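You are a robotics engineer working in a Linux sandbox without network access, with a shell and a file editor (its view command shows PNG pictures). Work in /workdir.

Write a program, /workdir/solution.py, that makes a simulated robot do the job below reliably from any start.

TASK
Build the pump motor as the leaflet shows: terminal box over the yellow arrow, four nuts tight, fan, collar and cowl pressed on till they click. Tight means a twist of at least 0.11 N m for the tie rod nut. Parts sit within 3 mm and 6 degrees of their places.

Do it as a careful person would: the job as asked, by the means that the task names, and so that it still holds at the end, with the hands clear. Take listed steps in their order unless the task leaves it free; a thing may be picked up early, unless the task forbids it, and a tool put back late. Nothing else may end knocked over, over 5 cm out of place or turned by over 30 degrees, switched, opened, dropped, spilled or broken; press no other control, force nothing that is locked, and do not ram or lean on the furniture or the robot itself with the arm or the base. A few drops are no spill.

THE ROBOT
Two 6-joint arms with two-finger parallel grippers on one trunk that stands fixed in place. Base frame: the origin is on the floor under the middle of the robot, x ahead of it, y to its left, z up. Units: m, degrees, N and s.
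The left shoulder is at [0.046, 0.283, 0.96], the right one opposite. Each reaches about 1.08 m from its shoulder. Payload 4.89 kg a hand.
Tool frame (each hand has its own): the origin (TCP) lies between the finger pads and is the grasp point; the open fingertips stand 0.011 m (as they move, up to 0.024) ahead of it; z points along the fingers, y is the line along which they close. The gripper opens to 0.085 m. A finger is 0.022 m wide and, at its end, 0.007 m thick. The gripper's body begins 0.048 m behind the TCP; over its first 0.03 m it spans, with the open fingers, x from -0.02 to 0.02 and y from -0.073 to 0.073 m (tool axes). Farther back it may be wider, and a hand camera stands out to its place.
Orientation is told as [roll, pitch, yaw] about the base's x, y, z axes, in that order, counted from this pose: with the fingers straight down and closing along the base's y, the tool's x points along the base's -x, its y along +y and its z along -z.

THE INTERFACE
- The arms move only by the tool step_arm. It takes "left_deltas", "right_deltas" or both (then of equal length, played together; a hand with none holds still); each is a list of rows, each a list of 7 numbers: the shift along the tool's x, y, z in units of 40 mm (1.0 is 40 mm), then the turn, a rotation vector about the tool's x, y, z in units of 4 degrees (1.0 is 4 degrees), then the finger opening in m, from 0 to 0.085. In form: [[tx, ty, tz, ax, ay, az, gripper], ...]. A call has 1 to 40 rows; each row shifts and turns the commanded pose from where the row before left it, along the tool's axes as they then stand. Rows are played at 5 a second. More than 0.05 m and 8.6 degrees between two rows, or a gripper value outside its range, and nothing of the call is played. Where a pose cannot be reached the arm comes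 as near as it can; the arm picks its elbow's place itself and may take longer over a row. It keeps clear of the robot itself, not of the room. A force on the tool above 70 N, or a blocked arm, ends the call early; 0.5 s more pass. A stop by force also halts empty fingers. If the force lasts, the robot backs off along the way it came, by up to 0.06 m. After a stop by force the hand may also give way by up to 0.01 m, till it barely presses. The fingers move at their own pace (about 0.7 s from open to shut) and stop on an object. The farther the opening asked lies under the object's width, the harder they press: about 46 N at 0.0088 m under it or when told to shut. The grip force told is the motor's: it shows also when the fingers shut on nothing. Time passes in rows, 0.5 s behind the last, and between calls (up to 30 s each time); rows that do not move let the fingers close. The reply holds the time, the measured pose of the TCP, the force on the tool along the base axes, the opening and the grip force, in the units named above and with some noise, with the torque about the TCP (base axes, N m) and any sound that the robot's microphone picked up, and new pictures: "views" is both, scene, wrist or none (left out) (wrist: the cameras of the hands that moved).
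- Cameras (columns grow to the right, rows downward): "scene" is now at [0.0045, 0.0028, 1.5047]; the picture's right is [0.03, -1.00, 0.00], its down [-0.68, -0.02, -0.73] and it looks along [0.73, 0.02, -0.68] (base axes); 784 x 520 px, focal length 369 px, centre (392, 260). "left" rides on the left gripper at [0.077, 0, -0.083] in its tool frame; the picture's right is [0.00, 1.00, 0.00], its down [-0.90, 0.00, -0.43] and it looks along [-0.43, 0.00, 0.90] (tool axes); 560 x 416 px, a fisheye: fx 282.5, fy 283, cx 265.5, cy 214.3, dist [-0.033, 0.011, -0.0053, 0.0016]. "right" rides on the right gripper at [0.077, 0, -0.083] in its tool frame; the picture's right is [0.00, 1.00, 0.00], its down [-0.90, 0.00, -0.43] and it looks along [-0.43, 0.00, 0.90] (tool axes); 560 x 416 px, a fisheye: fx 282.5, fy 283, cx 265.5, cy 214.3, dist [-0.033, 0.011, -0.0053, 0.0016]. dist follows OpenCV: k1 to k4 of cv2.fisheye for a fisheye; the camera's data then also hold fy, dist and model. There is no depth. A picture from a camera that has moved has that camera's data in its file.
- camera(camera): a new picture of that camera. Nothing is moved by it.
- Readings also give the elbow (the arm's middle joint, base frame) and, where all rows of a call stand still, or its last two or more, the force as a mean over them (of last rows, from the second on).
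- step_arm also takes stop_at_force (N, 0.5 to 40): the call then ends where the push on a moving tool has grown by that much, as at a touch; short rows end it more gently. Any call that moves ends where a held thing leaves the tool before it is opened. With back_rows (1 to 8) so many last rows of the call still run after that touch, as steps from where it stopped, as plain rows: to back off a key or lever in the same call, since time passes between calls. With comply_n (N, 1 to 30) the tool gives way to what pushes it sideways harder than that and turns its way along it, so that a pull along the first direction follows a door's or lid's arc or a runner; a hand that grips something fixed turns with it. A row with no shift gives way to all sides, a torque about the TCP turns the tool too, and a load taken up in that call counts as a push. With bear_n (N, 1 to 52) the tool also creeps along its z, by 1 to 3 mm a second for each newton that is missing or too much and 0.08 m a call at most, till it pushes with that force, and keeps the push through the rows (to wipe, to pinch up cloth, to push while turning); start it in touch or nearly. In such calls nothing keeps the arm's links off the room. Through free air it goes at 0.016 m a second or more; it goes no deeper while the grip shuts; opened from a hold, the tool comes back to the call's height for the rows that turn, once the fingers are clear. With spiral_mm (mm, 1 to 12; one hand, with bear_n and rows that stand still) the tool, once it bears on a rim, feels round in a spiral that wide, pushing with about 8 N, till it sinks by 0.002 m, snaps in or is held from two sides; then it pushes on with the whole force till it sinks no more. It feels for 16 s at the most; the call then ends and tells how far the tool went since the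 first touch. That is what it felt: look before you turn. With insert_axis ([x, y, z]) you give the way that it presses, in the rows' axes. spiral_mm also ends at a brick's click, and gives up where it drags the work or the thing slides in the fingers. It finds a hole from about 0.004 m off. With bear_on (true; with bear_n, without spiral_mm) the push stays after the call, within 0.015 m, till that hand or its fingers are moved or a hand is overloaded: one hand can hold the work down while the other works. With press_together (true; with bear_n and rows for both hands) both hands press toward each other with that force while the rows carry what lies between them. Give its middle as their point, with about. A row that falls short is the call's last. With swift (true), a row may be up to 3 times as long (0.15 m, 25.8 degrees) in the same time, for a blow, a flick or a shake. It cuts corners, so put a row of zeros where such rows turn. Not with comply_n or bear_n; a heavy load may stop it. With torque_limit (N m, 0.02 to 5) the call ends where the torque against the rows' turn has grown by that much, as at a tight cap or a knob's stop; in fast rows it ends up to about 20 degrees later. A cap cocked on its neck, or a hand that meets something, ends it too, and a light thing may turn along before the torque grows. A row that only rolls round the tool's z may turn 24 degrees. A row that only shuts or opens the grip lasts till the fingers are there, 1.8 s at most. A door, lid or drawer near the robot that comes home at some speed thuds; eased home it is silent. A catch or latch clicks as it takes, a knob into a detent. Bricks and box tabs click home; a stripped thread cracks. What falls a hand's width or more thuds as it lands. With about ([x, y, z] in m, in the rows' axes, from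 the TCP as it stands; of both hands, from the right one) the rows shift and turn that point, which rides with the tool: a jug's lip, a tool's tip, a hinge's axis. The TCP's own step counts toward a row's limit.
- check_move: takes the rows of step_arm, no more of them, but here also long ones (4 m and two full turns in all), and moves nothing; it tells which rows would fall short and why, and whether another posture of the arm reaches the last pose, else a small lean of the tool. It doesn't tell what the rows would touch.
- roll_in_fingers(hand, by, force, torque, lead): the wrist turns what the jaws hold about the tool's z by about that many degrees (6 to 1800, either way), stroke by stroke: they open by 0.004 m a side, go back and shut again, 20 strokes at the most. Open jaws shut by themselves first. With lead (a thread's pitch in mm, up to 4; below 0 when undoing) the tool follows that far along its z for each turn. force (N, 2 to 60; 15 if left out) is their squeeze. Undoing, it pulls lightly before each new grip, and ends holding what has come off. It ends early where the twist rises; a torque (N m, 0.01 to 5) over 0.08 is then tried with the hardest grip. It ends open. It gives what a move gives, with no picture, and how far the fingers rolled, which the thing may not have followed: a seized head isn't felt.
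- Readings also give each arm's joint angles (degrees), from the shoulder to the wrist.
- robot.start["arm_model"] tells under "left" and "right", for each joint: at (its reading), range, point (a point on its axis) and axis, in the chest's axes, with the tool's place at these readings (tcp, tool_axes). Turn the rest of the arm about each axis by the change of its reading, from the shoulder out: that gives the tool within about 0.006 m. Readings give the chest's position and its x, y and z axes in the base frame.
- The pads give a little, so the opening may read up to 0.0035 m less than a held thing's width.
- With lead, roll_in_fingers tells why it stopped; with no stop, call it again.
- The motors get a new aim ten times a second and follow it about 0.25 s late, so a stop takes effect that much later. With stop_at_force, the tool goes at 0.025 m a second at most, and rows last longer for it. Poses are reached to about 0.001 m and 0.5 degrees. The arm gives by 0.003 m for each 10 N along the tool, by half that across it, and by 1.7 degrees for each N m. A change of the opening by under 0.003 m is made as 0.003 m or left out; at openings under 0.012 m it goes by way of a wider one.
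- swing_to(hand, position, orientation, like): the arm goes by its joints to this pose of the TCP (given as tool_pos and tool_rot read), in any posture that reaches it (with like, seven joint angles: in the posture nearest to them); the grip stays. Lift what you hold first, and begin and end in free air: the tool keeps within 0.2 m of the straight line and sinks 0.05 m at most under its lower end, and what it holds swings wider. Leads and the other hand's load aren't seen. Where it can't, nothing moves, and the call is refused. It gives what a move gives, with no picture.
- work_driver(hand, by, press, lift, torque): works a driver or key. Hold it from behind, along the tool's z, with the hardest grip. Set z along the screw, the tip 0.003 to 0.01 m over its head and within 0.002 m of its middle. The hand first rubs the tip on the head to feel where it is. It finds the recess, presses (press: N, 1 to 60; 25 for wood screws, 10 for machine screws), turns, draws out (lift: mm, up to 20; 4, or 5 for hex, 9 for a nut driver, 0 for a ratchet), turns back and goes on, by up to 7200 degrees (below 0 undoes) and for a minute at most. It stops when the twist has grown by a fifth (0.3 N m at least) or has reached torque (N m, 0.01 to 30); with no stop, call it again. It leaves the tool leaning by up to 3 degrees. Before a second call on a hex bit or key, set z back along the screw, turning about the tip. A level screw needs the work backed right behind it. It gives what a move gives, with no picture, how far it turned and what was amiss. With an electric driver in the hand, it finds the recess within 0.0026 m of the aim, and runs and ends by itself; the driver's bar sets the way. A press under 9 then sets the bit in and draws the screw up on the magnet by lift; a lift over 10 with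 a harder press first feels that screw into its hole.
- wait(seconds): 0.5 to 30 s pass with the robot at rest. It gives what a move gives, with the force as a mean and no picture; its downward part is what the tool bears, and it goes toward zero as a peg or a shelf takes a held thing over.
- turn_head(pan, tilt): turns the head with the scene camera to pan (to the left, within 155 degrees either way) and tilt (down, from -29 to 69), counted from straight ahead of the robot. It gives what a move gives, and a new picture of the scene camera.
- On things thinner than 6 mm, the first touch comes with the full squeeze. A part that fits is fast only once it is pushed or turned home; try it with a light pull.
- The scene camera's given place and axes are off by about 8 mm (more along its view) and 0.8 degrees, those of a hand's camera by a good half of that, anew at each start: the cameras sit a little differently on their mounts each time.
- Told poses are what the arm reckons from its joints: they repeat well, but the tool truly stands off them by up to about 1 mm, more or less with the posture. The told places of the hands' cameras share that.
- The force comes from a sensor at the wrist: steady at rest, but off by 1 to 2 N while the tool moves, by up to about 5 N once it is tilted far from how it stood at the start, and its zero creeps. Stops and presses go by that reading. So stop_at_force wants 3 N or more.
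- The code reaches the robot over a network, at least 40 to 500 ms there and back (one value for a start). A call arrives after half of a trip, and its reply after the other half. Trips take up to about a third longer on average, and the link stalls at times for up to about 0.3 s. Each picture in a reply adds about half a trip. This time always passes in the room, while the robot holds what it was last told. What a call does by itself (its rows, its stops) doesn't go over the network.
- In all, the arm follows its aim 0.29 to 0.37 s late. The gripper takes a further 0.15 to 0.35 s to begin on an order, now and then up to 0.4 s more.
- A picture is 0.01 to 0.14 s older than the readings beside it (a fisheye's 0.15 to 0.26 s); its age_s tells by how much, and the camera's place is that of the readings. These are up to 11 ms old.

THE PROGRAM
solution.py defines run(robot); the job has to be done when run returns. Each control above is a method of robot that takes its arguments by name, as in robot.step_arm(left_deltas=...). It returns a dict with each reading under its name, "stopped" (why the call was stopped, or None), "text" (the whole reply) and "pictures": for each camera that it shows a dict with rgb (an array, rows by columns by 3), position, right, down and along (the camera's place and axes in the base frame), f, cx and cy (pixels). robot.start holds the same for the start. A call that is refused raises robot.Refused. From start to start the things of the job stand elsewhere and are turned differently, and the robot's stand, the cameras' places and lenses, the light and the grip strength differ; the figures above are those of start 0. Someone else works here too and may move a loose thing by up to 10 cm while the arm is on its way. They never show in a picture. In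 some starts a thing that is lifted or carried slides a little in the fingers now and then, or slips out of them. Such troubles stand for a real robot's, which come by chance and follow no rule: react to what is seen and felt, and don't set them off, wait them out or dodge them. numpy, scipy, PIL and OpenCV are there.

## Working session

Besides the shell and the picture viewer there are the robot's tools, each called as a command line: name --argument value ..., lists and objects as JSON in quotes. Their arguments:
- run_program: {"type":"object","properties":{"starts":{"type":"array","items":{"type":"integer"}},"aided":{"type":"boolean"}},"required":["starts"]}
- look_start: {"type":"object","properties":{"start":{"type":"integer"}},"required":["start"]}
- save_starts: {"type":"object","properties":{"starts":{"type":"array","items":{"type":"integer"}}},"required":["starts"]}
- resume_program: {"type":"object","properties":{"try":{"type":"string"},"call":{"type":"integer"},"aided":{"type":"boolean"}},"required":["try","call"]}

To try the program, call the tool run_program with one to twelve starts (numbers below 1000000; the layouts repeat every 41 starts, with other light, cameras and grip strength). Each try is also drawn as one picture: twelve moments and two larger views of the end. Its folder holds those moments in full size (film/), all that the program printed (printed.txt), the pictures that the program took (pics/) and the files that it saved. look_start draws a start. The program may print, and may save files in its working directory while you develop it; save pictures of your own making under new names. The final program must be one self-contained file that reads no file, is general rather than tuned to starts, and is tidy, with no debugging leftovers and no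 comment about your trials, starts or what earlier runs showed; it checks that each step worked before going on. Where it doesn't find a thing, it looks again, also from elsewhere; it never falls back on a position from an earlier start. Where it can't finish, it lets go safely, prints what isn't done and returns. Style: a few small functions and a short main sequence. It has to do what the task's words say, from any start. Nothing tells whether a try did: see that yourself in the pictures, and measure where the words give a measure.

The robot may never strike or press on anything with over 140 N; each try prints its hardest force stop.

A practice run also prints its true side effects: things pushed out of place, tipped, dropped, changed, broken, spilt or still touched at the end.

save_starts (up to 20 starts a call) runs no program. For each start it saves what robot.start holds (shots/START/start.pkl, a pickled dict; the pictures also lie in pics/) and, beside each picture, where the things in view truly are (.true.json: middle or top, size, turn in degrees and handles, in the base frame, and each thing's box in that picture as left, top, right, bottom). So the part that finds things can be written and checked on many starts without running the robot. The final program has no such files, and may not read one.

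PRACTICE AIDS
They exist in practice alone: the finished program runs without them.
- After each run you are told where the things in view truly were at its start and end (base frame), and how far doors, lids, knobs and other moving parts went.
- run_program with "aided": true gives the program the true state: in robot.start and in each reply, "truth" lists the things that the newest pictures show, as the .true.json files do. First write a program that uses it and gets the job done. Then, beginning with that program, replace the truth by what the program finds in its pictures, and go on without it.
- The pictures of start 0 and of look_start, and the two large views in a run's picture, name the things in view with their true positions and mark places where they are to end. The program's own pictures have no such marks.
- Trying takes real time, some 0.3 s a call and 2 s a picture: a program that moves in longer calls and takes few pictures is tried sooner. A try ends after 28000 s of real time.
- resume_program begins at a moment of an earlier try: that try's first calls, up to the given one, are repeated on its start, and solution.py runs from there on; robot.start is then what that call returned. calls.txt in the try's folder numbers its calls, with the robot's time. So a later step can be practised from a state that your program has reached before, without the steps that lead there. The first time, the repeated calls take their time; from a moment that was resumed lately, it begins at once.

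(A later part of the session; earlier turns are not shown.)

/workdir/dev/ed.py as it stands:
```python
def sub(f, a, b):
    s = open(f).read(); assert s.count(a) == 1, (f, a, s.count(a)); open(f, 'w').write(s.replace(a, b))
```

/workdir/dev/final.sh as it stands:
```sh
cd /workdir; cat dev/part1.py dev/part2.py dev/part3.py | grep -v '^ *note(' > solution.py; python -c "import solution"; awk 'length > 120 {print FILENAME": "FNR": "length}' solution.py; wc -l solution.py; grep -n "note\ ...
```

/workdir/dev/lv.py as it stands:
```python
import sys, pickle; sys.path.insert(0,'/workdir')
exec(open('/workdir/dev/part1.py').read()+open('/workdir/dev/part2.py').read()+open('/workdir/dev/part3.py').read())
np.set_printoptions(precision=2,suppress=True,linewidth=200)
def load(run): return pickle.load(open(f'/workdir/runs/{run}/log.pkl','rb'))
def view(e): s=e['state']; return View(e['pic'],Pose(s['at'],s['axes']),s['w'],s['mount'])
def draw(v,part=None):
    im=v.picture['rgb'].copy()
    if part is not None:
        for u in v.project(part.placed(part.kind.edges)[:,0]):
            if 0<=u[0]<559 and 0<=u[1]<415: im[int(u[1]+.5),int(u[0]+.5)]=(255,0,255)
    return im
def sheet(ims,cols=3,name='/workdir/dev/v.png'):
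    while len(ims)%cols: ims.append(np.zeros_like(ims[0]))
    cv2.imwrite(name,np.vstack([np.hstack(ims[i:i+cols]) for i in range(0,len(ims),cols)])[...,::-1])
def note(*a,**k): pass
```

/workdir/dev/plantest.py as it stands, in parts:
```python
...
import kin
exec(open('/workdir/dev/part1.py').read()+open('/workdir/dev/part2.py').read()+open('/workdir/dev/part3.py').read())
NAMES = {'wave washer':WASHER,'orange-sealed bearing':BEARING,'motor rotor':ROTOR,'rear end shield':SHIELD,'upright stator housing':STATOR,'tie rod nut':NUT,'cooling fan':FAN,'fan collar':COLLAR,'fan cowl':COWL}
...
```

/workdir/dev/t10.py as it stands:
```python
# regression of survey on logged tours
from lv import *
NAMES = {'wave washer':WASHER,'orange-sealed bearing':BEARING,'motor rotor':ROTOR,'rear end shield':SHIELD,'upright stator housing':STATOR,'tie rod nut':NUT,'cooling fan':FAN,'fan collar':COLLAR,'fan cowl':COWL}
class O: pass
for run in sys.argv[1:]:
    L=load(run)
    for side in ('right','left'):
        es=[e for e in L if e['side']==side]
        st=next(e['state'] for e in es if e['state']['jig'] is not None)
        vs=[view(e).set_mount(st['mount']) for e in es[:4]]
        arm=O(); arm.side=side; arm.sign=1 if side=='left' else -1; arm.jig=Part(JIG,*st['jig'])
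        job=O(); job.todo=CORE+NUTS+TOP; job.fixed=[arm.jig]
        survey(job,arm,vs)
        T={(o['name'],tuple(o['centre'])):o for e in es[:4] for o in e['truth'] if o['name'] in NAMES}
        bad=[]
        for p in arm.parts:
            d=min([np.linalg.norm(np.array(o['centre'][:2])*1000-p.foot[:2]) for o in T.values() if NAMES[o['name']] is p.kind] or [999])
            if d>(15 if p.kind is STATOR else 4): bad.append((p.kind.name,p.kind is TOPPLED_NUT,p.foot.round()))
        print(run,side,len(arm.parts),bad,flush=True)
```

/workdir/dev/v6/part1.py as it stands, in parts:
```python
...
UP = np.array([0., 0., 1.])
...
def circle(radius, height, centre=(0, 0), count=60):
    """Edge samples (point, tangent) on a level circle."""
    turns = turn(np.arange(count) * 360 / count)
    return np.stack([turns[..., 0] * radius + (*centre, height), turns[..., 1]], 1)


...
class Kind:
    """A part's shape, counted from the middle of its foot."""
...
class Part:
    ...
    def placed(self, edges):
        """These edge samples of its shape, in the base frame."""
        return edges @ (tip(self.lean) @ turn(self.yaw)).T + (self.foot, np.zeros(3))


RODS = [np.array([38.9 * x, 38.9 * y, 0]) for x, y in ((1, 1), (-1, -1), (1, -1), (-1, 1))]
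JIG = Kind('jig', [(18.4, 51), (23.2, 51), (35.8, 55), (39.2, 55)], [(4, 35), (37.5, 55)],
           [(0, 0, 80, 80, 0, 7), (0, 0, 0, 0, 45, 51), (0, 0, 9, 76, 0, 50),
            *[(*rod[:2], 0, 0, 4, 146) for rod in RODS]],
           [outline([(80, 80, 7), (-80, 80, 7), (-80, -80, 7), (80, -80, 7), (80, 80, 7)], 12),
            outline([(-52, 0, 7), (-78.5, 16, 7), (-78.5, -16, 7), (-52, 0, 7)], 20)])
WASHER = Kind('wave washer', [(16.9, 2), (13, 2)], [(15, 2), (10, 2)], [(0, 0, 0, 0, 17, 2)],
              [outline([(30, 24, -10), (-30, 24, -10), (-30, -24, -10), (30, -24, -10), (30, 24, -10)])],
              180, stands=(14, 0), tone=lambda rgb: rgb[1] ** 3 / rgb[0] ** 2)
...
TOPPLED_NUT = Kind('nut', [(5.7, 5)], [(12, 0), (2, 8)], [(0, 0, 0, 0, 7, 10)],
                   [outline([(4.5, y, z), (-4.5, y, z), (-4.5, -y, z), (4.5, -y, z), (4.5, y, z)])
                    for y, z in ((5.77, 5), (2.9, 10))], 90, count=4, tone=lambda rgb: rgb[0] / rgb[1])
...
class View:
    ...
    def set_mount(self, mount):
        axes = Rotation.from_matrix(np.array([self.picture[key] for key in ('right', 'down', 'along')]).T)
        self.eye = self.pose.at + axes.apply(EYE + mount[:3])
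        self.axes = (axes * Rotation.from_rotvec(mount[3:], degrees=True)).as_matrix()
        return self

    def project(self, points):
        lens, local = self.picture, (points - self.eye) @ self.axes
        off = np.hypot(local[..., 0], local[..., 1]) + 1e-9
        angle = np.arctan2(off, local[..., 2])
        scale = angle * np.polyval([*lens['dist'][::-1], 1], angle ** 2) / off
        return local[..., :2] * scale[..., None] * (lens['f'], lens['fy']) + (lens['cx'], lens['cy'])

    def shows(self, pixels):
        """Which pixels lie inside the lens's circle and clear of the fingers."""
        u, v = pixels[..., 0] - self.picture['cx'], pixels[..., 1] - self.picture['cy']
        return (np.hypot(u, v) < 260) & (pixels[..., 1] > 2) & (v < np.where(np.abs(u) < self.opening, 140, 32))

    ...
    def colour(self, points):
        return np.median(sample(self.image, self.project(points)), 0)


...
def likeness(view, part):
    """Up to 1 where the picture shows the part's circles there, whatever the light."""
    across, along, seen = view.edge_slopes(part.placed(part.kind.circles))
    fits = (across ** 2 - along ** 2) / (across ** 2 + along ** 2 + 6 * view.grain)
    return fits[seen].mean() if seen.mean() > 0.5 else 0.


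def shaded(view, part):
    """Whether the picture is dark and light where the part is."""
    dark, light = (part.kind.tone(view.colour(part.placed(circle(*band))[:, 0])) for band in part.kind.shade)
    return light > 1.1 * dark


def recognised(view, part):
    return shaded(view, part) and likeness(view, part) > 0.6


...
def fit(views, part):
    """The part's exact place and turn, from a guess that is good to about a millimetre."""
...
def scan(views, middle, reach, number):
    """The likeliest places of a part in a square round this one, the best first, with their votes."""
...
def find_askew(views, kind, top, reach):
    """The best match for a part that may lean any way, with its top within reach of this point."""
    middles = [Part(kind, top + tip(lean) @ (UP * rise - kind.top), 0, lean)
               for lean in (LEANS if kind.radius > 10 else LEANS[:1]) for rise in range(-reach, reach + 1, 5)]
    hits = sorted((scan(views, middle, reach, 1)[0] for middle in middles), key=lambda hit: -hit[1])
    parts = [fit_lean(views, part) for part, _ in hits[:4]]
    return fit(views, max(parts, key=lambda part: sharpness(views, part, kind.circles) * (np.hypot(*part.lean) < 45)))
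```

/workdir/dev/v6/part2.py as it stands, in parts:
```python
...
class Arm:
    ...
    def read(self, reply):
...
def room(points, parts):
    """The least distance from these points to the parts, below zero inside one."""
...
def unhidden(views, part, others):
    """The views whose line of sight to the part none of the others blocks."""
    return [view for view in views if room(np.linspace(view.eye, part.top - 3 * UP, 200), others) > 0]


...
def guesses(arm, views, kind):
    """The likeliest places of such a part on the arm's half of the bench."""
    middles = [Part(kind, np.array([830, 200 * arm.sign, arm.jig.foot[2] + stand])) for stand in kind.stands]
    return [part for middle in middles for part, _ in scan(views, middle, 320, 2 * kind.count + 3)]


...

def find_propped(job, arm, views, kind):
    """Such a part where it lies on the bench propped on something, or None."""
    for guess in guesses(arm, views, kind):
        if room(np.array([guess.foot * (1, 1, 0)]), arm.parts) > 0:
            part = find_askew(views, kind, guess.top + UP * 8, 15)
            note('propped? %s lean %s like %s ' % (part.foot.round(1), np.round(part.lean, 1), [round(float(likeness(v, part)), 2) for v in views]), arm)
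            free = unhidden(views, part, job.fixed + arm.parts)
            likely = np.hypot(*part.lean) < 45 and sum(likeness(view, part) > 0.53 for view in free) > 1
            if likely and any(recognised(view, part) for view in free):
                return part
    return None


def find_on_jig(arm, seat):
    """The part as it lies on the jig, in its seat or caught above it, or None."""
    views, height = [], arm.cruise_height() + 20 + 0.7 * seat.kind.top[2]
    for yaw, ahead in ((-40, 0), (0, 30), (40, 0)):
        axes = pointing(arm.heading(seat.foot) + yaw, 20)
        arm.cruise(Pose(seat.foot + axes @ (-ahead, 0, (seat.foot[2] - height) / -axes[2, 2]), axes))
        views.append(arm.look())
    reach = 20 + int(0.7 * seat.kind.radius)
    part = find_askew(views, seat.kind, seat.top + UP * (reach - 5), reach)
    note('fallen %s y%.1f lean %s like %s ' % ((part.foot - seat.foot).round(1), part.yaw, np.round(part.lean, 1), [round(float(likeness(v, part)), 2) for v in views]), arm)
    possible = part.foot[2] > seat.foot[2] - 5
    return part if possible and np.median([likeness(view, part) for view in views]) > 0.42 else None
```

```bash
cd /workdir; for s in 0 1 2; do echo == $s; grep -v "propped? .* like .*0.0, .*0.0" runs/059_start$s/notes.txt | cut -c1-200 | head -24; done
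```

```text
== 0
31 42 survey rea(828 363 741 -10) rot(870 240 744 0) bea(672 288 740 0) bea(673 223 739 0) wav(731 370 753 0)   w85.1 F(-1 1 0)
42 76 gripped tilt 0 wave w true (730 369 754) d (-0.2 -0.4 0.2) y-90 t1  w33.9 F(-0 0 1)
53 101 set down wave w true (686 201 754) d (0.2 0.3 0.4) y-145 t0 togo (0.0 -0.3 -0.5) w33.9 F(-0 0 0)
58 108 dropped [{'name': 'wave washer', 'centre': [0.685, 0.201, 0.747], 'size': [0.034, 0.034, 0.002], 'yaw': -146.0, 'tilt': 23, 'foot_top_z': [0.74, 0.755]}]   w42.0 F(-0 0 -1)
58 108 miss None   w42.0 F(-0 0 -1)
71 126 survey rea(828 364 741 -10) rot(870 240 744 0) bea(672 288 740 0) bea(673 224 739 0) wav(687 201 747 -31)   w85.1 F(-0 1 0)
79 150 seen [685.2 201.6 746.4] lean [20. 13.] 0.70 0.84   w46.5 F(0 1 0)
88 166 seen [685.5 201.4 744.9] lean [19. 13.] 0.70 0.83   w46.5 F(-1 0 0)
91 173 gripped tilt 0 wave w true (685 201 740) d (-0.6 -0.4 1.7) y-146 t23  w33.6 F(-1 0 6)
97 194 lowered wave w true (850 40 795) d (-0.2 0.2 1.5) y-82 t23 togo (0.1 0.5 0.3) w33.6 F(-0 0 0)
103 202 washer [0. 0. 0.] 0.90   w42.0 F(-0 1 -1)
106 205 end [{'name': 'wave washer', 'centre': [0.85, 0.04, 0.783], 'size': [0.034, 0.034, 0.002], 'yaw': -83.0, 'tilt': 0, 'foot_top_z': [0.782, 0.784]}]   w42.0 F(-0 1 -0)
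== 1
31 39 survey rea(825 355 740 -24) rot(870 240 744 0) bea(688 308 739 0) bea(688 215 739 0) wav(731 370 753 0)   w85.3 F(0 -1 1)
42 71 gripped tilt 0 wave w true (730 369 754) d (-0.4 -0.5 0.3) y-90 t0  w34.0 F(0 0 1)
53 94 set down wave w true (714 215 754) d (0.1 0.1 -0.1) y-86 t0 togo (0.3 -0.4 0.3) w34.0 F(0 -0 1)
58 101 dropped [{'name': 'wave washer', 'centre': [0.713, 0.215, 0.747], 'size': [0.034, 0.034, 0.002], 'yaw': -86.0, 'tilt': 23, 'foot_top_z': [0.739, 0.756]}]   w42.4 F(0 0 -0)
58 101 miss None   w42.4 F(0 0 -0)
71 117 survey rea(825 355 740 -24) rot(870 239 744 0) bea(688 308 740 0) bea(688 215 739 0)   w85.3 F(1 -0 1)
79 148 seen [712.1 214.9 747. ] lean [-1. 24.] 0.93 0.96   w46.3 F(0 -1 1)
82 154 gripped tilt 0 wave w true (713 215 739) d (0.9 -0.1 -1.1) y-85 t23  w33.6 F(0 -1 4)
88 173 lowered wave w true (852 40 791) d (0.9 0.6 -1.3) y-83 t23 togo (0.3 0.1 -0.2) w33.6 F(-0 -0 2)
94 182 washer [0. 1. 0.] 0.88   w42.0 F(0 0 0)
97 185 end [{'name': 'wave washer', 'centre': [0.851, 0.04, 0.783], 'size': [0.034, 0.034, 0.002], 'yaw': -91.0, 'tilt': 0, 'foot_top_z': [0.782, 0.784]}]   w42.0 F(1 0 1)
== 2
31 38 survey rea(955 347 741 -9) rot(869 239 743 0) bea(768 287 740 0) bea(674 215 739 0) wav(729 370 753 0)   w85.1 F(0 -1 -1)
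42 70 gripped tilt 0 wave w true (730 370 754) d (0.7 0.2 -0.2) y-90 t0  w34.0 F(-0 -0 1)
49 76   STOP stopped in row 10 (left hand): the held thing left the tool; the commanded pose is now the measured one
49 76   HEARD thud
49 76   MOVED wave w (-5.6 -69.0 183.6) t180 at (729 371 946) ['carry', 'cruise', 'rise', 'move', 'glide']
```

```bash
cd /workdir; diff dev/v5/part3.py dev/part3.py | head -120; mkdir -p dev/v6; cp dev/part?.py dev/v6/; sh dev/final.sh; cd dev; timeout 550 python t10.py 054_start46 054_start47 054_start48 054_start49 054_start50 054_start51 054_start52 054_start53
```

```text
5a6
> ASKEW = 8  # lean from which a part counts as propped on something
44a46,52
> def as_gripped(part):
>     """The part as the fingers are to meet it: a leaning washer is too thin to be held but down at its lowest edge."""
>     if part.kind is not WASHER:
>         return part
>     return Part(WASHER, part.foot - UP * WASHER.radius * np.sin(np.radians(np.hypot(*part.lean))))
> 
> 
80c88
<                 pose = grip_pose(step, part, yaw, tilt)
---
>                 pose = grip_pose(step, as_gripped(part), yaw, tilt)
82c90
<                 clear = room(hand, others)
---
>                 clear, sunk = room(hand, others), max(0, arm.jig.foot[2] - hand[:, 2].min())
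85,86c93,94
<                 merit = min(clear, 15) - abs(yaw - arm.heading(part.foot)) / 20 - 5 * rank - 8 * misses
<                 if clear > -2 and hand[:, 2].min() > arm.jig.foot[2] - 5:
---
>                 merit = min(clear, 15) - abs(yaw - arm.heading(part.foot)) / 20 - 5 * rank - 8 * misses - 3 * sunk
>                 if clear > -2 and sunk < 5:
97,98c105,109
< def inspect(arm, part, pose):
<     """Measures a part from above and again close up. None where it is no longer there."""
---
> def inspect(arm, plan):
>     """Measures the planned part from above and again close up. None where it is no longer there."""
>     pose = plan.pose.back(LAST_LOOK)
>     arm.rise()
>     arm.jaws(plan.step.width + 12)
100c111
<     far, part = glimpse(arm, part)
---
>     far, part = glimpse(arm, plan.part)
123,124c134,135
< def take(arm, plan):
<     """Measures the planned part close up, grips it, and tells whether it is in the fingers."""
---
> def take(arm, plan, part):
>     """Grips the part as it was measured close up, and tells whether it is in the fingers."""
126,130d136
<     arm.rise()
<     arm.jaws(step.width + 12)
<     part = inspect(arm, plan.part, plan.pose.back(LAST_LOOK))
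<     if part is None or not grip_headings(arm, step, part):
<         return False
146c152
<     if np.hypot(*part.lean) > 8:  # draws it off whatever it is caught on
---
>     if np.hypot(*part.lean) > ASKEW:  # draws it off whatever it is caught on
153,154c159,165
<     tried.append(plan_grip(arm, step, arm.parts, job.fixed + arm.parts, tried))
<     return tried[-1] is not None and take(arm, tried[-1])
---
>     plan = plan_grip(arm, step, arm.parts, job.fixed + arm.parts, tried)
>     part = plan and inspect(arm, plan)
>     if part and np.hypot(*part.lean) > ASKEW and not any(plan.part.lean):  # that calls for another grip
>         arm.parts[arm.parts.index(plan.part)] = part
>         return pick(job, arm, step, tried)
>     tried.append(plan)
>     return bool(part and grip_headings(arm, step, part)) and take(arm, plan, as_gripped(part))
219c230
<     hold, heading = arm.hold, arm.heading(foot)
---
>     hold = arm.hold
221,222c232,233
<         return heading + wrap(hold.yaw - hold.part.yaw + arm.jig.yaw - heading, hold.step.kind.period)
<     return arm.jig.yaw if arm.side == 'left' else heading
---
>         return hold.yaw + wrap(arm.jig.yaw - hold.part.yaw, hold.step.kind.period)
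>     return arm.jig.yaw if arm.side == 'left' else arm.heading(foot)
439,440c450
<     fallen = find_propped(job, arm, views, step.kind)
<     fallen = fallen or (seat if step.kind is WASHER else find_on_jig(arm, seat))  # the washer's own step looks there
---
>     fallen = (step.kind is not WASHER and find_on_jig(arm, seat)) or find_propped(job, arm, views, step.kind)
442c452
<         return False
---
>         return step.kind is WASHER  # its own step looks for it in the pocket
454c464
<     for attempt in range(8):
---
>     for attempt in range(10):
1053 solution.py
054_start46 right 8 []
054_start46 left 5 []
054_start47 right 8 []
054_start47 left 5 []
054_start48 right 8 []
054_start48 left 5 []
054_start49 right 8 []
054_start49 left 5 [('wave washer', False, array([738., 210., 751.]))]
054_start50 right 8 []
054_start50 left 5 []
054_start51 right 8 []
054_start51 left 5 []
054_start52 right 8 []
054_start52 left 5 []
054_start53 right 8 []
054_start53 left 5 []
```

```bash
cd /workdir/dev; grep survey ../runs/054_start49/notes.txt | head -3; cat > t.py <<'EOF'
from lv import *
class O: pass
L=load('054_start49'); side='left'
es=[e for e in L if e['side']==side]
st=next(e['state'] for e in es if e['state']['jig'] is not None)
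vs=[view(e).set_mount(st['mount']) for e in es[:4]]
arm=O(); arm.side=side; arm.sign=1; arm.jig=Part(JIG,*st['jig'])
print([(o['name'],o['centre']) for o in es[0]['truth']])
for g in guesses(arm,vs,WASHER):
    p=fit(vs,g)
    cs=[[v.colour(p.placed(circle(*b))[:,0]) for b in WASHER.shade] for v in vs]
    print(g.foot.round(),p.foot.round(1),np.round([likeness(v,p) for v in vs],2),np.round([WASHER.tone(c[1])/WASHER.tone(c[0]) for c in cs],2),np.round([np.mean(c[1])/np.mean(c[0]) for c in cs],2))
EOF
python t.py
```

```text
31 31 survey sta(941 -120 740 24) cow(1002 -269 738 0) fan(853 -281 740 0) col(733 -243 739 0) nut(782 -108 741 -2) nut(689 -123 741 -1) nut(731 -127 741 25) nut(716 -171 740 28)   w85.1 F(-0 -0 0)
63 78 survey rea(854 395 739 12) rot(870 239 742 0) bea(759 302 739 0) bea(740 211 738 0) wav(729 369 752 0)   w85.1 F(1 1 -1)
[('wave washer', [0.73, 0.37, 0.755]), ('orange-sealed bearing', [0.741, 0.211, 0.745]), ('orange-sealed bearing', [0.76, 0.303, 0.745]), ('motor rotor', [0.87, 0.24, 0.825]), ('upright stator housing', [0.931, -0.125, 0.778]), ('rear end shield', [0.855, 0.395, 0.749]), ('tie rod nut', [0.689, -0.123, 0.745]), ('tie rod nut', [0.731, -0.127, 0.745]), ('tie rod nut', [0.715, -0.171, 0.745]), ('tie rod nut', [0.782, -0.108, 0.745]), ('cooling fan', [0.852, -0.281, 0.751]), ('fan collar', [0.731, -0.242, 0.744]), ('fan cowl', [1.002, -0.269, 0.765]), ('nut driver', [0.754, 0.053, 0.755])]
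[729. 369. 753.] [729.4 369.4 752. ] [0.95 0.   0.   0.86] [1.4  0.99 1.3  1.17] [1.38 1.   1.3  1.21]
[736. 211. 753.] [738.2 209.9 751. ] [0.81 0.84 0.   0.9 ] [0.88 1.15 1.34 0.92] [1.02 0.88 0.99 0.99]
[760. 302. 753.] [760.1 302.6 751.3] [0.82 0.95 0.86 0.79] [0.84 0.95 0.98 1.02] [1.02 0.99 1.   1.02]
[851. 389. 753.] [850.6 390.  753.1] [0.46 0.38 0.44 0.43] [1.   1.   1.02 1.02] [1.   1.   1.02 1.02]
[749.  74. 753.] [752.1  73.7 754.1] [0.27 0.   0.5  0.48] [1.07 0.94 1.36 1.22] [1.11 1.14 1.4  1.29]
[735. 371. 739.] [729.3 369.2 752.2] [0.95 0.   0.   0.86] [1.39 1.   1.28 1.18] [1.38 1.   1.29 1.21]
[761. 303. 739.] [761.2 302.4 739.6] [0.82 0.89 0.68 0.73] [0.97 0.99 1.03 0.98] [0.99 0.98 1.01 1.02]
[741. 209. 739.] [742.1 207.4 739.8] [0.78 0.87 0.61 0.68] [0.98 0.84 0.81 1.01] [0.99 1.04 1.27 1.02]
[856. 100. 739.] [857.2  99.  739. ] [0.29 0.55 0.37 0.26] [0.78 0.78 0.9  0.94] [0.77 0.72 0.91 0.96]
[756.  72. 739.] [756.3  72.9 739.9] [0.04 0.   0.39 0.51] [0.88 1.01 1.42 1.21] [1.01 1.   1.38 1.24]
```

```bash
cd /workdir/dev; python - <<'EOF'
from ed import sub
sub('part2.py', '''    """The likeliest places of such a part on the arm's half of the bench."""''', '''    """The likeliest places of such a part on the arm's half of the bench, beside the parts already found."""''')
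sub('part2.py', '''    return [part for middle in middles for part, _ in scan(views, middle, 320, 2 * kind.count + 3)]
''', '''    parts = [part for middle in middles for part, _ in scan(views, middle, 320, 2 * kind.count + 3)]
    return [part for part in parts if room(np.array([part.foot * (1, 1, 0)]), arm.parts) > 0]
''')
s = open('part2.py').read()
a = s.index('def find_propped'); b = s.index('def find_on_jig')
s = s[:a] + '''def find_propped(job, arm, views, kind):
    """Such a part where it lies on the bench propped on something, or None."""
    for guess in guesses(arm, views, kind):
        part = find_askew(views, kind, guess.top + UP * 8, 15)
        note('propped? %s lean %s like %s ' % (part.foot.round(1), np.round(part.lean, 1), [round(float(likeness(v, part)), 2) for v in views]), arm)
        free = unhidden(views, part, job.fixed + arm.parts)
        likely = np.hypot(*part.lean) < 45 and sum(likeness(view, part) > 0.53 for view in free) > 1
        if likely and any(recognised(view, part) for view in free):
            return part
    return None


''' + s[b:]
open('part2.py', 'w').write(s)
EOF
(timeout 570 python t10.py 054_start29 054_start46 054_start47 054_start48 054_start49 054_start50 054_start51 054_start52 054_start53 054_start54 > a.txt &  timeout 570 python t10.py 054_start55 054_start56 050_start14 050_start28 050_start33 050_start36 051_start19 051_start22 051_start23 042_start13 > b.txt; wait); cat a.txt b.txt | paste -sd'|'
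```

```text
054_start29 right 9 [('nut', True, array([777., -32., 747.]))]|054_start29 left 5 []|054_start46 right 8 []|054_start46 left 5 []|054_start47 right 8 []|054_start47 left 5 []|054_start48 right 8 []|054_start48 left 5 []|054_start49 right 8 []|054_start49 left 5 []|054_start50 right 8 []|054_start50 left 5 []|054_start51 right 8 []|054_start51 left 5 []|054_start52 right 8 []|054_start52 left 5 []|054_start53 right 8 []|054_start53 left 5 []|054_start54 right 9 [('nut', True, array([777., 110., 747.]))]|054_start54 left 5 []|054_start55 right 8 []|054_start55 left 5 []|054_start56 right 8 []|054_start56 left 5 []|050_start14 right 8 []|050_start14 left 5 []|050_start28 right 8 []|050_start28 left 5 []|050_start33 right 8 []|050_start33 left 5 []|050_start36 right 8 []|050_start36 left 5 []|051_start19 right 8 []|051_start19 left 5 []|051_start22 right 8 []|051_start22 left 5 []|051_start23 right 8 []|051_start23 left 5 []Traceback (most recent call last):
  File "/workdir/dev/t10.py", line 9, in <module>
    st=next(e['state'] for e in es if e['state']['jig'] is not None)
StopIteration
```

```bash
cd /workdir/dev; grep -h survey ../runs/054_start29/notes.txt ../runs/054_start54/notes.txt | cut -c1-220 | head; cat > t.py <<'EOF'
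from lv import *
ims=[]
for run,foot in (('054_start29',[777,-32,747]),('054_start54',[777,110,747])):
    L=load(run)
    es=[e for e in L if e['side']=='right']
    st=next(e['state'] for e in es if e['state']['jig'] is not None)
    vs=[view(e).set_mount(st['mount']) for e in es[:10]]
    p=fit(vs[:4],Part(TOPPLED_NUT,np.array(foot,float)))
    print(p.foot-st['jig'][0],[(round(float(likeness(v,p)),2),bool(shaded(v,p))) for v in vs])
    k=0
    for v in vs[2:]:
        u=v.project(p.top)
        if not v.shows(u) or k>=3: continue
        k+=1; u=u.astype(int)
        im=cv2.copyMakeBorder(v.picture['rgb'],100,100,100,100,cv2.BORDER_CONSTANT)[u[1]+70:u[1]+130,u[0]+70:u[0]+130]
        ims.append(cv2.resize(im,None,fx=5,fy=5,interpolation=cv2.INTER_CUBIC))
sheet(ims)
EOF
python t.py
```

```text
31 40 survey sta(853 -116 739 -16) cow(1031 -187 739 0) fan(896 -265 740 0) col(807 -290 740 0) nut(711 -236 740 24) nut(717 -81 741 -16) nut(664 -128 740 12) nut(738 -115 741 -4) nut(777 -32 747 -8)   w85.2 F(-1 -0 -1)
63 97 survey rea(989 324 740 -29) rot(870 240 743 0) bea(807 281 740 0) bea(701 233 739 0) wav(730 371 753 0)   w85.2 F(1 -0 -0)
114 204 survey rea(989 323 740 -29) rot(870 241 743 0) bea(807 281 739 0) bea(669 230 739 0)   w85.2 F(0 0 0)
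206 384 survey cow(1031 -187 739 0) fan(897 -265 739 0) col(807 -290 740 0) nut(664 -128 740 9) nut(717 -81 741 -17) nut(711 -236 740 24) nut(738 -114 741 -7)   w85.2 F(-0 2 -1)
228 423 survey cow(1032 -187 738 0) fan(897 -265 740 0) col(807 -290 739 0) nut(738 -115 740 -7) nut(717 -81 740 -13) nut(665 -128 740 10) nut(711 -236 739 25)   w85.2 F(-1 1 -1)
250 462 survey cow(1031 -187 740 0) fan(896 -265 740 0) col(807 -290 740 0) nut(711 -236 740 25) nut(738 -114 740 -2) nut(717 -81 740 -13) nut(664 -128 740 12) nut(776 112 746 14)   w85.2 F(-0 2 -0)
272 501 survey cow(1032 -187 739 0) fan(897 -265 740 0) col(807 -290 739 0) nut(738 -115 741 -8) nut(711 -236 740 24) nut(664 -129 741 9) nut(717 -81 741 -25)   w85.2 F(-1 1 -1)
294 542 survey cow(1032 -187 738 0) fan(897 -265 740 0) col(807 -290 739 0) nut(665 -128 740 11) nut(738 -114 740 -2) nut(711 -236 740 24) nut(717 -81 740 -11)   w85.2 F(0 1 -0)
316 583 survey cow(1032 -187 739 0) fan(897 -265 740 0) col(807 -290 739 0) nut(739 -114 740 -5) nut(718 -81 740 -17) nut(711 -236 739 25) nut(665 -128 740 10)   w85.2 F(-0 2 -0)
338 624 survey cow(1031 -187 739 0) fan(896 -265 741 0) col(807 -290 740 0) nut(738 -115 740 -4) nut(711 -236 740 24) nut(664 -128 741 13) nut(717 -82 741 -20)   w85.2 F(-1 2 0)
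[-72.75 -72.58   6.53] [(0.91, True), (0.0, True), (0.54, True), (0.85, True), (0.43, True), (0.0, False), (0.49, True), (0.51, True), (0.0, False), (0.44, True)]
[-72.38  70.78   6.58] [(0.59, False), (0.0, False), (0.61, True), (0.75, False), (0.29, False), (0.52, True), (0.48, False), (0.49, True), (0.0, False), (0.38, True)]
```

View /workdir/dev/v.png

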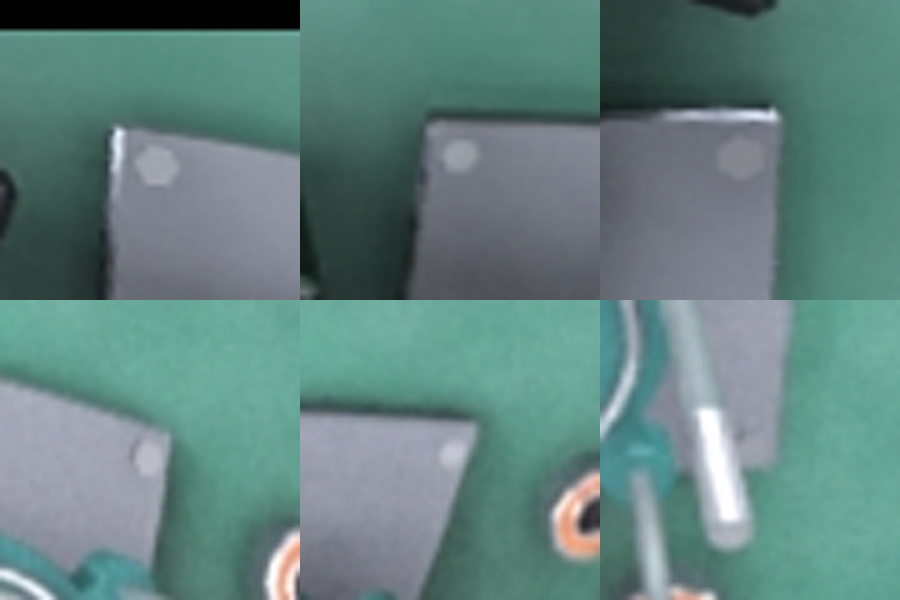

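```bash
cd /workdir/dev; python - <<'EOF'
from ed import sub
sub('part1.py', """            *[(*rod[:2], 0, 0, 4, 146) for rod in RODS]],""", """            *[(*rod[:2], 0, 0, 4, 146) for rod in RODS], *[(*bolt, 0, 0, 6, 13) for bolt in BOLTS]],""")
sub('part1.py', """JIG = Kind('jig',""", """BOLTS = list(product((-72, 72), repeat=2))
JIG = Kind('jig',""")
EOF
python t10.py 054_start29 054_start54; python plantest.py | tr '|' '\n' | grep -c .; python plantest.py | grep -o "[0-9]* [^|]*\(NONE\|NOREACH\)[^|]*"; cp part?.py v6/; sh build.sh
```

```text
054_start29 right 8 []
054_start29 left 5 []
054_start54 right 8 []
054_start54 left 5 []
22
 5 stat:NONE 
 15 stat:NONE 
 21 stat:NONE 
```

run_program --starts '[29,48,57,58,59,60,61,62,63,64,65,66]' --aided true

```text
start 29: the program ran to its end; ended at 1639 s after 842 calls; force stops 0; side effects: none; picture: runs/060_start29/film.png
truly, at the start (base frame, m): wave washer middle [0.73, 0.37, 0.755], turned -90.0 degrees; orange-sealed bearing middle [0.807, 0.28, 0.745], turned -107.0 degrees; orange-sealed bearing middle [0.7, 0.233, 0.745], turned -53.0 degrees; motor rotor middle [0.87, 0.24, 0.825], turned -90.0 degrees; upright stator housing middle [0.842, -0.112, 0.778], turned -105.0 degrees; rear end shield middle [0.989, 0.323, 0.749], turned -119.0 degrees; tie rod nut middle [0.738, -0.114, 0.745], turned -64.0 degrees; tie rod nut middle [0.664, -0.128, 0.745], turned -48.0 degrees; tie rod nut middle [0.717, -0.081, 0.745], turned -75.0 degrees; tie rod nut middle [0.711, -0.236, 0.745], turned -36.0 degrees; cooling fan middle [0.896, -0.265, 0.751], turned -103.0 degrees; fan collar middle [0.806, -0.289, 0.744], turned -127.0 degrees; fan cowl middle [1.032, -0.187, 0.765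], turned -83.0 degrees; nut driver middle [0.664, 0.057, 0.755], turned -70.0 degrees
truly, at the end (base frame, m): upright stator housing middle [0.838, 0.04, 0.83], turned -89.0 degrees; rear end shield middle [0.85, 0.04, 0.873], turned -90.0 degrees; tie rod nut middle [0.811, 0.079, 0.881], turned -40.0 degrees; tie rod nut middle [0.811, 0.001, 0.881], turned -43.0 degrees; fan cowl middle [0.85, 0.04, 0.898], turned -66.0 degrees; nut driver middle [0.664, 0.057, 0.755], turned -70.0 degrees
Done: the motor is built.

start 48: the program ran to its end; ended at 1613 s after 890 calls; force stops 0; side effects: none; picture: runs/060_start48/film.png
truly, at the start (base frame, m): wave washer middle [0.73, 0.37, 0.755], turned -90.0 degrees; orange-sealed bearing middle [0.749, 0.15, 0.745], turned -95.0 degrees; orange-sealed bearing middle [0.74, 0.278, 0.745], turned -54.0 degrees; motor rotor middle [0.87, 0.24, 0.825], turned -90.0 degrees; upright stator housing middle [0.91, -0.12, 0.778], turned -134.0 degrees; rear end shield middle [0.84, 0.427, 0.749], turned -77.0 degrees; tie rod nut middle [0.783, -0.184, 0.745], turned -117.0 degrees; tie rod nut middle [0.772, -0.107, 0.745], turned -47.0 degrees; tie rod nut middle [0.794, -0.147, 0.745], turned -70.0 degrees; tie rod nut middle [0.673, -0.255, 0.745], turned -11.0 degrees; cooling fan middle [0.877, -0.327, 0.751], turned -103.0 degrees; fan collar middle [0.684, -0.205, 0.744], turned -59.0 degrees; fan cowl middle [1.015, -0.298, 0.765], turned -115.0 degrees; nut driver middle [0.688, -0.008, 0.755], turned -86.0 degrees
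truly, at the end (base frame, m): upright stator housing middle [0.838, 0.04, 0.83], turned -90.0 degrees; rear end shield middle [0.849, 0.04, 0.873], turned -90.0 degrees; tie rod nut middle [0.811, 0.079, 0.881], turned -43.0 degrees; fan cowl middle [0.849, 0.04, 0.898], turned -92.0 degrees
Done: the motor is built.

start 57: the program ran to its end; ended at 1584 s after 798 calls; force stops 0; side effects: none; picture: runs/060_start57/film.png
truly, at the start (base frame, m): wave washer middle [0.73, 0.37, 0.755], turned -90.0 degrees; orange-sealed bearing middle [0.794, 0.138, 0.745], turned -84.0 degrees; orange-sealed bearing middle [0.689, 0.177, 0.745], turned -57.0 degrees; motor rotor middle [0.87, 0.24, 0.825], turned -90.0 degrees; upright stator housing middle [0.863, -0.111, 0.778], turned -92.0 degrees; rear end shield middle [0.938, 0.349, 0.749], turned -91.0 degrees; tie rod nut middle [0.737, -0.108, 0.745], turned -62.0 degrees; tie rod nut middle [0.652, -0.207, 0.745], turned -12.0 degrees; cooling fan middle [0.881, -0.36, 0.751], turned -87.0 degrees; fan collar middle [0.678, -0.328, 0.744], turned -88.0 degrees; fan cowl middle [1.007, -0.288, 0.765], turned -85.0 degrees; nut driver middle [0.667, -0.035, 0.755], turned -77.0 degrees
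truly, at the end (base frame, m): upright stator housing middle [0.838, 0.04, 0.83], turned -90.0 degrees; rear end shield middle [0.85, 0.041, 0.873], turned -90.0 degrees; tie rod nut middle [0.811, 0.079, 0.881], turned -98.0 degrees; tie rod nut middle [0.811, 0.001, 0.881], turned -102.0 degrees; fan cowl middle [0.85, 0.041, 0.898], turned -63.0 degrees; nut driver middle [0.667, -0.035, 0.755], turned -77.0 degrees
Done: the motor is built.

start 58: the program ran to its end; ended at 1601 s after 817 calls; force stops 0; side effects: none; picture: runs/060_start58/film.png
truly, at the start (base frame, m): wave washer middle [0.73, 0.37, 0.755], turned -90.0 degrees; orange-sealed bearing middle [0.729, 0.171, 0.745], turned -105.0 degrees; orange-sealed bearing middle [0.798, 0.18, 0.745], turned -91.0 degrees; motor rotor middle [0.87, 0.24, 0.825], turned -90.0 degrees; upright stator housing middle [0.936, -0.112, 0.778], turned -131.0 degrees; rear end shield middle [0.823, 0.418, 0.749], turned -80.0 degrees; tie rod nut middle [0.727, -0.067, 0.745], turned -96.0 degrees; tie rod nut middle [0.696, -0.118, 0.745], turned -84.0 degrees; tie rod nut middle [0.768, -0.097, 0.745], turned -64.0 degrees; tie rod nut middle [0.754, -0.143, 0.745], turned -61.0 degrees; cooling fan middle [0.866, -0.274, 0.751], turned -121.0 degrees; fan collar middle [0.664, -0.271, 0.744], turned -59.0 degrees; fan cowl middle [0.993, -0.34, 0.765], turned -87.0 degrees; nut driver middle [0.646, 0.128, 0.755], turned -93.0 degrees
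truly, at the end (base frame, m): upright stator housing middle [0.838, 0.04, 0.83], turned -90.0 degrees; rear end shield middle [0.85, 0.04, 0.873], turned -91.0 degrees; fan cowl middle [0.85, 0.04, 0.898], turned -61.0 degrees; nut driver middle [0.646, 0.128, 0.755], turned -93.0 degrees
Done: the motor is built.

start 59: the program ran to its end; ended at 1888 s after 939 calls; force stops 0; side effects: none; picture: runs/060_start59/film.png
truly, at the start (base frame, m): wave washer middle [0.73, 0.37, 0.755], turned -90.0 degrees; orange-sealed bearing middle [0.686, 0.21, 0.745], turned -63.0 degrees; orange-sealed bearing middle [0.707, 0.299, 0.745], turned -62.0 degrees; motor rotor middle [0.87, 0.24, 0.825], turned -90.0 degrees; upright stator housing middle [0.951, -0.101, 0.778], turned -130.0 degrees; rear end shield middle [0.965, 0.336, 0.749], turned -90.0 degrees; tie rod nut middle [0.669, -0.102, 0.745], turned -102.0 degrees; cooling fan middle [0.906, -0.339, 0.751], turned -78.0 degrees; fan collar middle [0.715, -0.345, 0.744], turned -108.0 degrees; fan cowl middle [1.036, -0.294, 0.765], turned -103.0 degrees; nut driver middle [0.727, 0.036, 0.755], turned -95.0 degrees
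truly, at the end (base frame, m): upright stator housing middle [0.838, 0.04, 0.83], turned -90.0 degrees; rear end shield middle [0.85, 0.04, 0.873], turned -90.0 degrees; tie rod nut middle [0.811, 0.079, 0.881], turned -100.0 degrees; tie rod nut middle [0.811, 0.001, 0.881], turned -104.0 degrees; fan cowl middle [0.85, 0.04, 0.898], turned -81.0 degrees
Looking again: the stator housing slipped out.
Done: the motor is built.

start 60: the program ran to its end; ended at 1435 s after 799 calls; force stops 0; side effects: none; picture: runs/060_start60/film.png
truly, at the start (base frame, m): wave washer middle [0.73, 0.37, 0.755], turned -90.0 degrees; orange-sealed bearing middle [0.68, 0.184, 0.745], turned -112.0 degrees; orange-sealed bearing middle [0.683, 0.26, 0.745], turned -112.0 degrees; motor rotor middle [0.87, 0.24, 0.825], turned -90.0 degrees; upright stator housing middle [0.988, -0.15, 0.778], turned -76.0 degrees; rear end shield middle [0.881, 0.357, 0.749], turned -61.0 degrees; tie rod nut middle [0.661, -0.131, 0.745], turned -88.0 degrees; cooling fan middle [0.857, -0.32, 0.751], turned -101.0 degrees; fan collar middle [0.715, -0.255, 0.744], turned -57.0 degrees; fan cowl middle [1.006, -0.297, 0.765], turned -96.0 degrees; nut driver middle [0.696, 0.037, 0.755], turned -56.0 degrees
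truly, at the end (base frame, m): upright stator housing middle [0.838, 0.04, 0.83], turned -90.0 degrees; rear end shield middle [0.85, 0.04, 0.873], turned -90.0 degrees; tie rod nut middle [0.811, 0.079, 0.881], turned -104.0 degrees; fan cowl middle [0.85, 0.04, 0.898], turned -73.0 degrees
Done: the motor is built.

start 61: the program ran to its end; ended at 1684 s after 826 calls; force stops 0; side effects: none; picture: runs/060_start61/film.png
truly, at the start (base frame, m): wave washer middle [0.73, 0.37, 0.755], turned -90.0 degrees; orange-sealed bearing middle [0.724, 0.195, 0.745], turned -81.0 degrees; orange-sealed bearing middle [0.817, 0.175, 0.745], turned -65.0 degrees; motor rotor middle [0.87, 0.24, 0.825], turned -90.0 degrees; upright stator housing middle [0.863, -0.108, 0.778], turned -113.0 degrees; rear end shield middle [0.959, 0.348, 0.749], turned -50.0 degrees; tie rod nut middle [0.64, -0.052, 0.745], turned -126.0 degrees; tie rod nut middle [0.684, -0.085, 0.745], turned -62.0 degrees; tie rod nut middle [0.609, -0.132, 0.745], turned -54.0 degrees; tie rod nut middle [0.754, -0.16, 0.745], turned -25.0 degrees; cooling fan middle [0.864, -0.312, 0.751], turned -129.0 degrees; fan collar middle [0.731, -0.274, 0.744], turned -96.0 degrees; fan cowl middle [1.025, -0.288, 0.765], turned -70.0 degrees; nut driver middle [0.649, 0.095, 0.755], turned -88.0 degrees
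truly, at the end (base frame, m): upright stator housing middle [0.838, 0.039, 0.83], turned -90.0 degrees; rear end shield middle [0.849, 0.04, 0.873], turned -91.0 degrees; tie rod nut middle [0.811, 0.079, 0.881], turned -38.0 degrees; fan cowl middle [0.849, 0.04, 0.898], turned -48.0 degrees; nut driver middle [0.649, 0.095, 0.755], turned -88.0 degrees
Done: the motor is built.

start 62: the program ran to its end; ended at 1652 s after 847 calls; force stops 1, the hardest at 70 N; side effects: none; picture: runs/060_start62/film.png
truly, at the start (base frame, m): wave washer middle [0.73, 0.37, 0.755], turned -90.0 degrees; orange-sealed bearing middle [0.795, 0.279, 0.745], turned -76.0 degrees; orange-sealed bearing middle [0.738, 0.27, 0.745], turned -101.0 degrees; motor rotor middle [0.87, 0.24, 0.825], turned -90.0 degrees; upright stator housing middle [0.997, -0.079, 0.778], turned -118.0 degrees; rear end shield middle [0.833, 0.427, 0.749], turned -44.0 degrees; cooling fan middle [0.831, -0.34, 0.751], turned -111.0 degrees; fan collar middle [0.806, -0.206, 0.744], turned -69.0 degrees; fan cowl middle [1.015, -0.311, 0.765], turned -114.0 degrees; nut driver middle [0.7, 0.043, 0.755], turned -84.0 degrees
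truly, at the end (base frame, m): motor rotor middle [0.85, 0.039, 0.838], turned -78.0 degrees; upright stator housing middle [0.838, 0.04, 0.83], turned -90.0 degrees; rear end shield middle [0.85, 0.039, 0.873], turned 0.0 degrees; tie rod nut middle [0.811, 0.001, 0.881], turned 29.0 degrees; cooling fan middle [0.831, -0.34, 0.751], turned -111.0 degrees; fan collar middle [0.806, -0.206, 0.744], turned -69.0 degrees; fan cowl middle [1.015, -0.311, 0.765], turned -114.0 degrees; nut driver middle [0.7, 0.043, 0.755], turned -84.0 degrees
Looking again: the nut slipped out.
Not done: the nut could not be fitted. Still to fit: nut, fan, collar, cowl

start 63: the program ran to its end; ended at 650 s after 348 calls; force stops 0; side effects: none; picture: runs/060_start63/film.png
truly, at the start (base frame, m): wave washer middle [0.73, 0.37, 0.755], turned -90.0 degrees; orange-sealed bearing middle [0.755, 0.212, 0.745], turned -78.0 degrees; orange-sealed bearing middle [0.626, 0.192, 0.745], turned -64.0 degrees; motor rotor middle [0.87, 0.24, 0.825], turned -90.0 degrees; upright stator housing middle [0.965, -0.149, 0.778], turned -84.0 degrees; rear end shield middle [0.95, 0.361, 0.749], turned -98.0 degrees; cooling fan middle [0.875, -0.348, 0.751], turned -125.0 degrees; fan collar middle [0.818, -0.223, 0.744], turned -72.0 degrees; fan cowl middle [1.013, -0.309, 0.765], turned -67.0 degrees
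truly, at the end (base frame, m): wave washer middle [0.76, 0.014, 0.746], turned 111.0 degrees; orange-sealed bearing middle [0.755, 0.212, 0.745], turned -78.0 degrees; orange-sealed bearing middle [0.626, 0.192, 0.745], turned -64.0 degrees; motor rotor middle [0.87, 0.24, 0.825], turned -90.0 degrees; upright stator housing middle [0.965, -0.149, 0.778], turned -84.0 degrees; rear end shield middle [0.95, 0.361, 0.749], turned -98.0 degrees; tie rod nut middle [0.837, -0.185, 0.745], turned -114.0 degrees; tie rod nut middle [0.865, -0.065, 0.745], turned -91.0 degrees; tie rod nut middle [0.685, -0.16, 0.745], turned -83.0 degrees; tie rod nut middle [0.707, -0.113, 0.745], turned -62.0 degrees; cooling fan middle [0.875, -0.348, 0.751], turned -125.0 degrees; fan collar middle [0.818, -0.223, 0.744], turned -72.0 degrees; fan cowl middle [1.013, -0.309, 0.765], turned -67.0 degrees; nut driver middle [0.714, 0.054, 0.755], turned -93.0 degrees
Looking again: the wave washer slipped out.
Not done: the wave washer could not be fitted. Still to fit: wave washer, bearing, rotor, stator housing, bearing, rear end shield, nut, nut, nut, nut, fan, collar, cowl

start 64: the program ran to its end; ended at 1519 s after 827 calls; force stops 0; side effects: none; picture: runs/060_start64/film.png
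truly, at the start (base frame, m): wave washer middle [0.73, 0.37, 0.755], turned -90.0 degrees; orange-sealed bearing middle [0.784, 0.285, 0.745], turned -78.0 degrees; orange-sealed bearing middle [0.801, 0.195, 0.745], turned -105.0 degrees; motor rotor middle [0.87, 0.24, 0.825], turned -90.0 degrees; upright stator housing middle [0.845, -0.206, 0.778], turned -109.0 degrees; rear end shield middle [1.008, 0.28, 0.749], turned -73.0 degrees; cooling fan middle [0.887, -0.345, 0.751], turned -65.0 degrees; fan collar middle [0.637, -0.291, 0.744], turned -73.0 degrees; fan cowl middle [1.02, -0.175, 0.765], turned -118.0 degrees; nut driver middle [0.676, 0.047, 0.755], turned -72.0 degrees
truly, at the end (base frame, m): upright stator housing middle [0.838, 0.04, 0.83], turned -90.0 degrees; rear end shield middle [0.85, 0.04, 0.873], turned -91.0 degrees; tie rod nut middle [0.811, 0.079, 0.881], turned -160.0 degrees; fan cowl middle [0.85, 0.04, 0.898], turned -101.0 degrees; nut driver middle [0.676, 0.047, 0.755], turned -72.0 degrees
Done: the motor is built.

start 65: the program ran to its end; ended at 1431 s after 825 calls; force stops 0; side effects: none; picture: runs/060_start65/film.png
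truly, at the start (base frame, m): wave washer middle [0.73, 0.37, 0.755], turned -90.0 degrees; orange-sealed bearing middle [0.779, 0.138, 0.745], turned -82.0 degrees; orange-sealed bearing middle [0.746, 0.299, 0.745], turned -56.0 degrees; motor rotor middle [0.87, 0.24, 0.825], turned -90.0 degrees; upright stator housing middle [0.831, -0.19, 0.778], turned -93.0 degrees; rear end shield middle [0.895, 0.382, 0.749], turned -90.0 degrees; tie rod nut middle [0.696, -0.117, 0.745], turned -102.0 degrees; tie rod nut middle [0.675, -0.034, 0.745], turned -108.0 degrees; tie rod nut middle [0.637, -0.11, 0.745], turned -81.0 degrees; cooling fan middle [0.828, -0.334, 0.751], turned -76.0 degrees; fan collar middle [0.71, -0.235, 0.744], turned -85.0 degrees; fan cowl middle [1.049, -0.264, 0.765], turned -69.0 degrees; nut driver middle [0.664, 0.141, 0.755], turned -97.0 degrees
truly, at the end (base frame, m): upright stator housing middle [0.839, 0.04, 0.83], turned -88.0 degrees; rear end shield middle [0.85, 0.04, 0.873], turned -91.0 degrees; tie rod nut middle [0.811, 0.079, 0.881], turned -102.0 degrees; fan cowl middle [0.85, 0.04, 0.898], turned -48.0 degrees; nut driver middle [0.664, 0.141, 0.755], turned -97.0 degrees
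Done: the motor is built.

start 66: the program ran to its end; ended at 1700 s after 841 calls; force stops 0; side effects: none; picture: runs/060_start66/film.png
truly, at the start (base frame, m): wave washer middle [0.73, 0.37, 0.755], turned -90.0 degrees; orange-sealed bearing middle [0.74, 0.147, 0.745], turned -92.0 degrees; orange-sealed bearing middle [0.667, 0.248, 0.745], turned -99.0 degrees; motor rotor middle [0.87, 0.24, 0.825], turned -90.0 degrees; upright stator housing middle [0.915, -0.09, 0.778], turned -117.0 degrees; rear end shield middle [0.923, 0.413, 0.749], turned -97.0 degrees; tie rod nut middle [0.74, -0.108, 0.745], turned -78.0 degrees; tie rod nut middle [0.742, -0.071, 0.745], turned -72.0 degrees; tie rod nut middle [0.742, -0.187, 0.745], turned -53.0 degrees; cooling fan middle [0.828, -0.243, 0.751], turned -116.0 degrees; fan collar middle [0.625, -0.237, 0.744], turned -126.0 degrees; fan cowl middle [1.038, -0.312, 0.765], turned -77.0 degrees; nut driver middle [0.663, -0.09, 0.755], turned -107.0 degrees
truly, at the end (base frame, m): upright stator housing middle [0.838, 0.04, 0.83], turned -90.0 degrees; rear end shield middle [0.849, 0.04, 0.873], turned -90.0 degrees; tie rod nut middle [0.811, 0.079, 0.88], turned -119.0 degrees; fan cowl middle [0.849, 0.04, 0.898], turned -53.0 degrees; nut driver middle [0.663, -0.09, 0.755], turned -107.0 degrees
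Looking again: the rear end shield slipped out.
Done: the motor is built.
```

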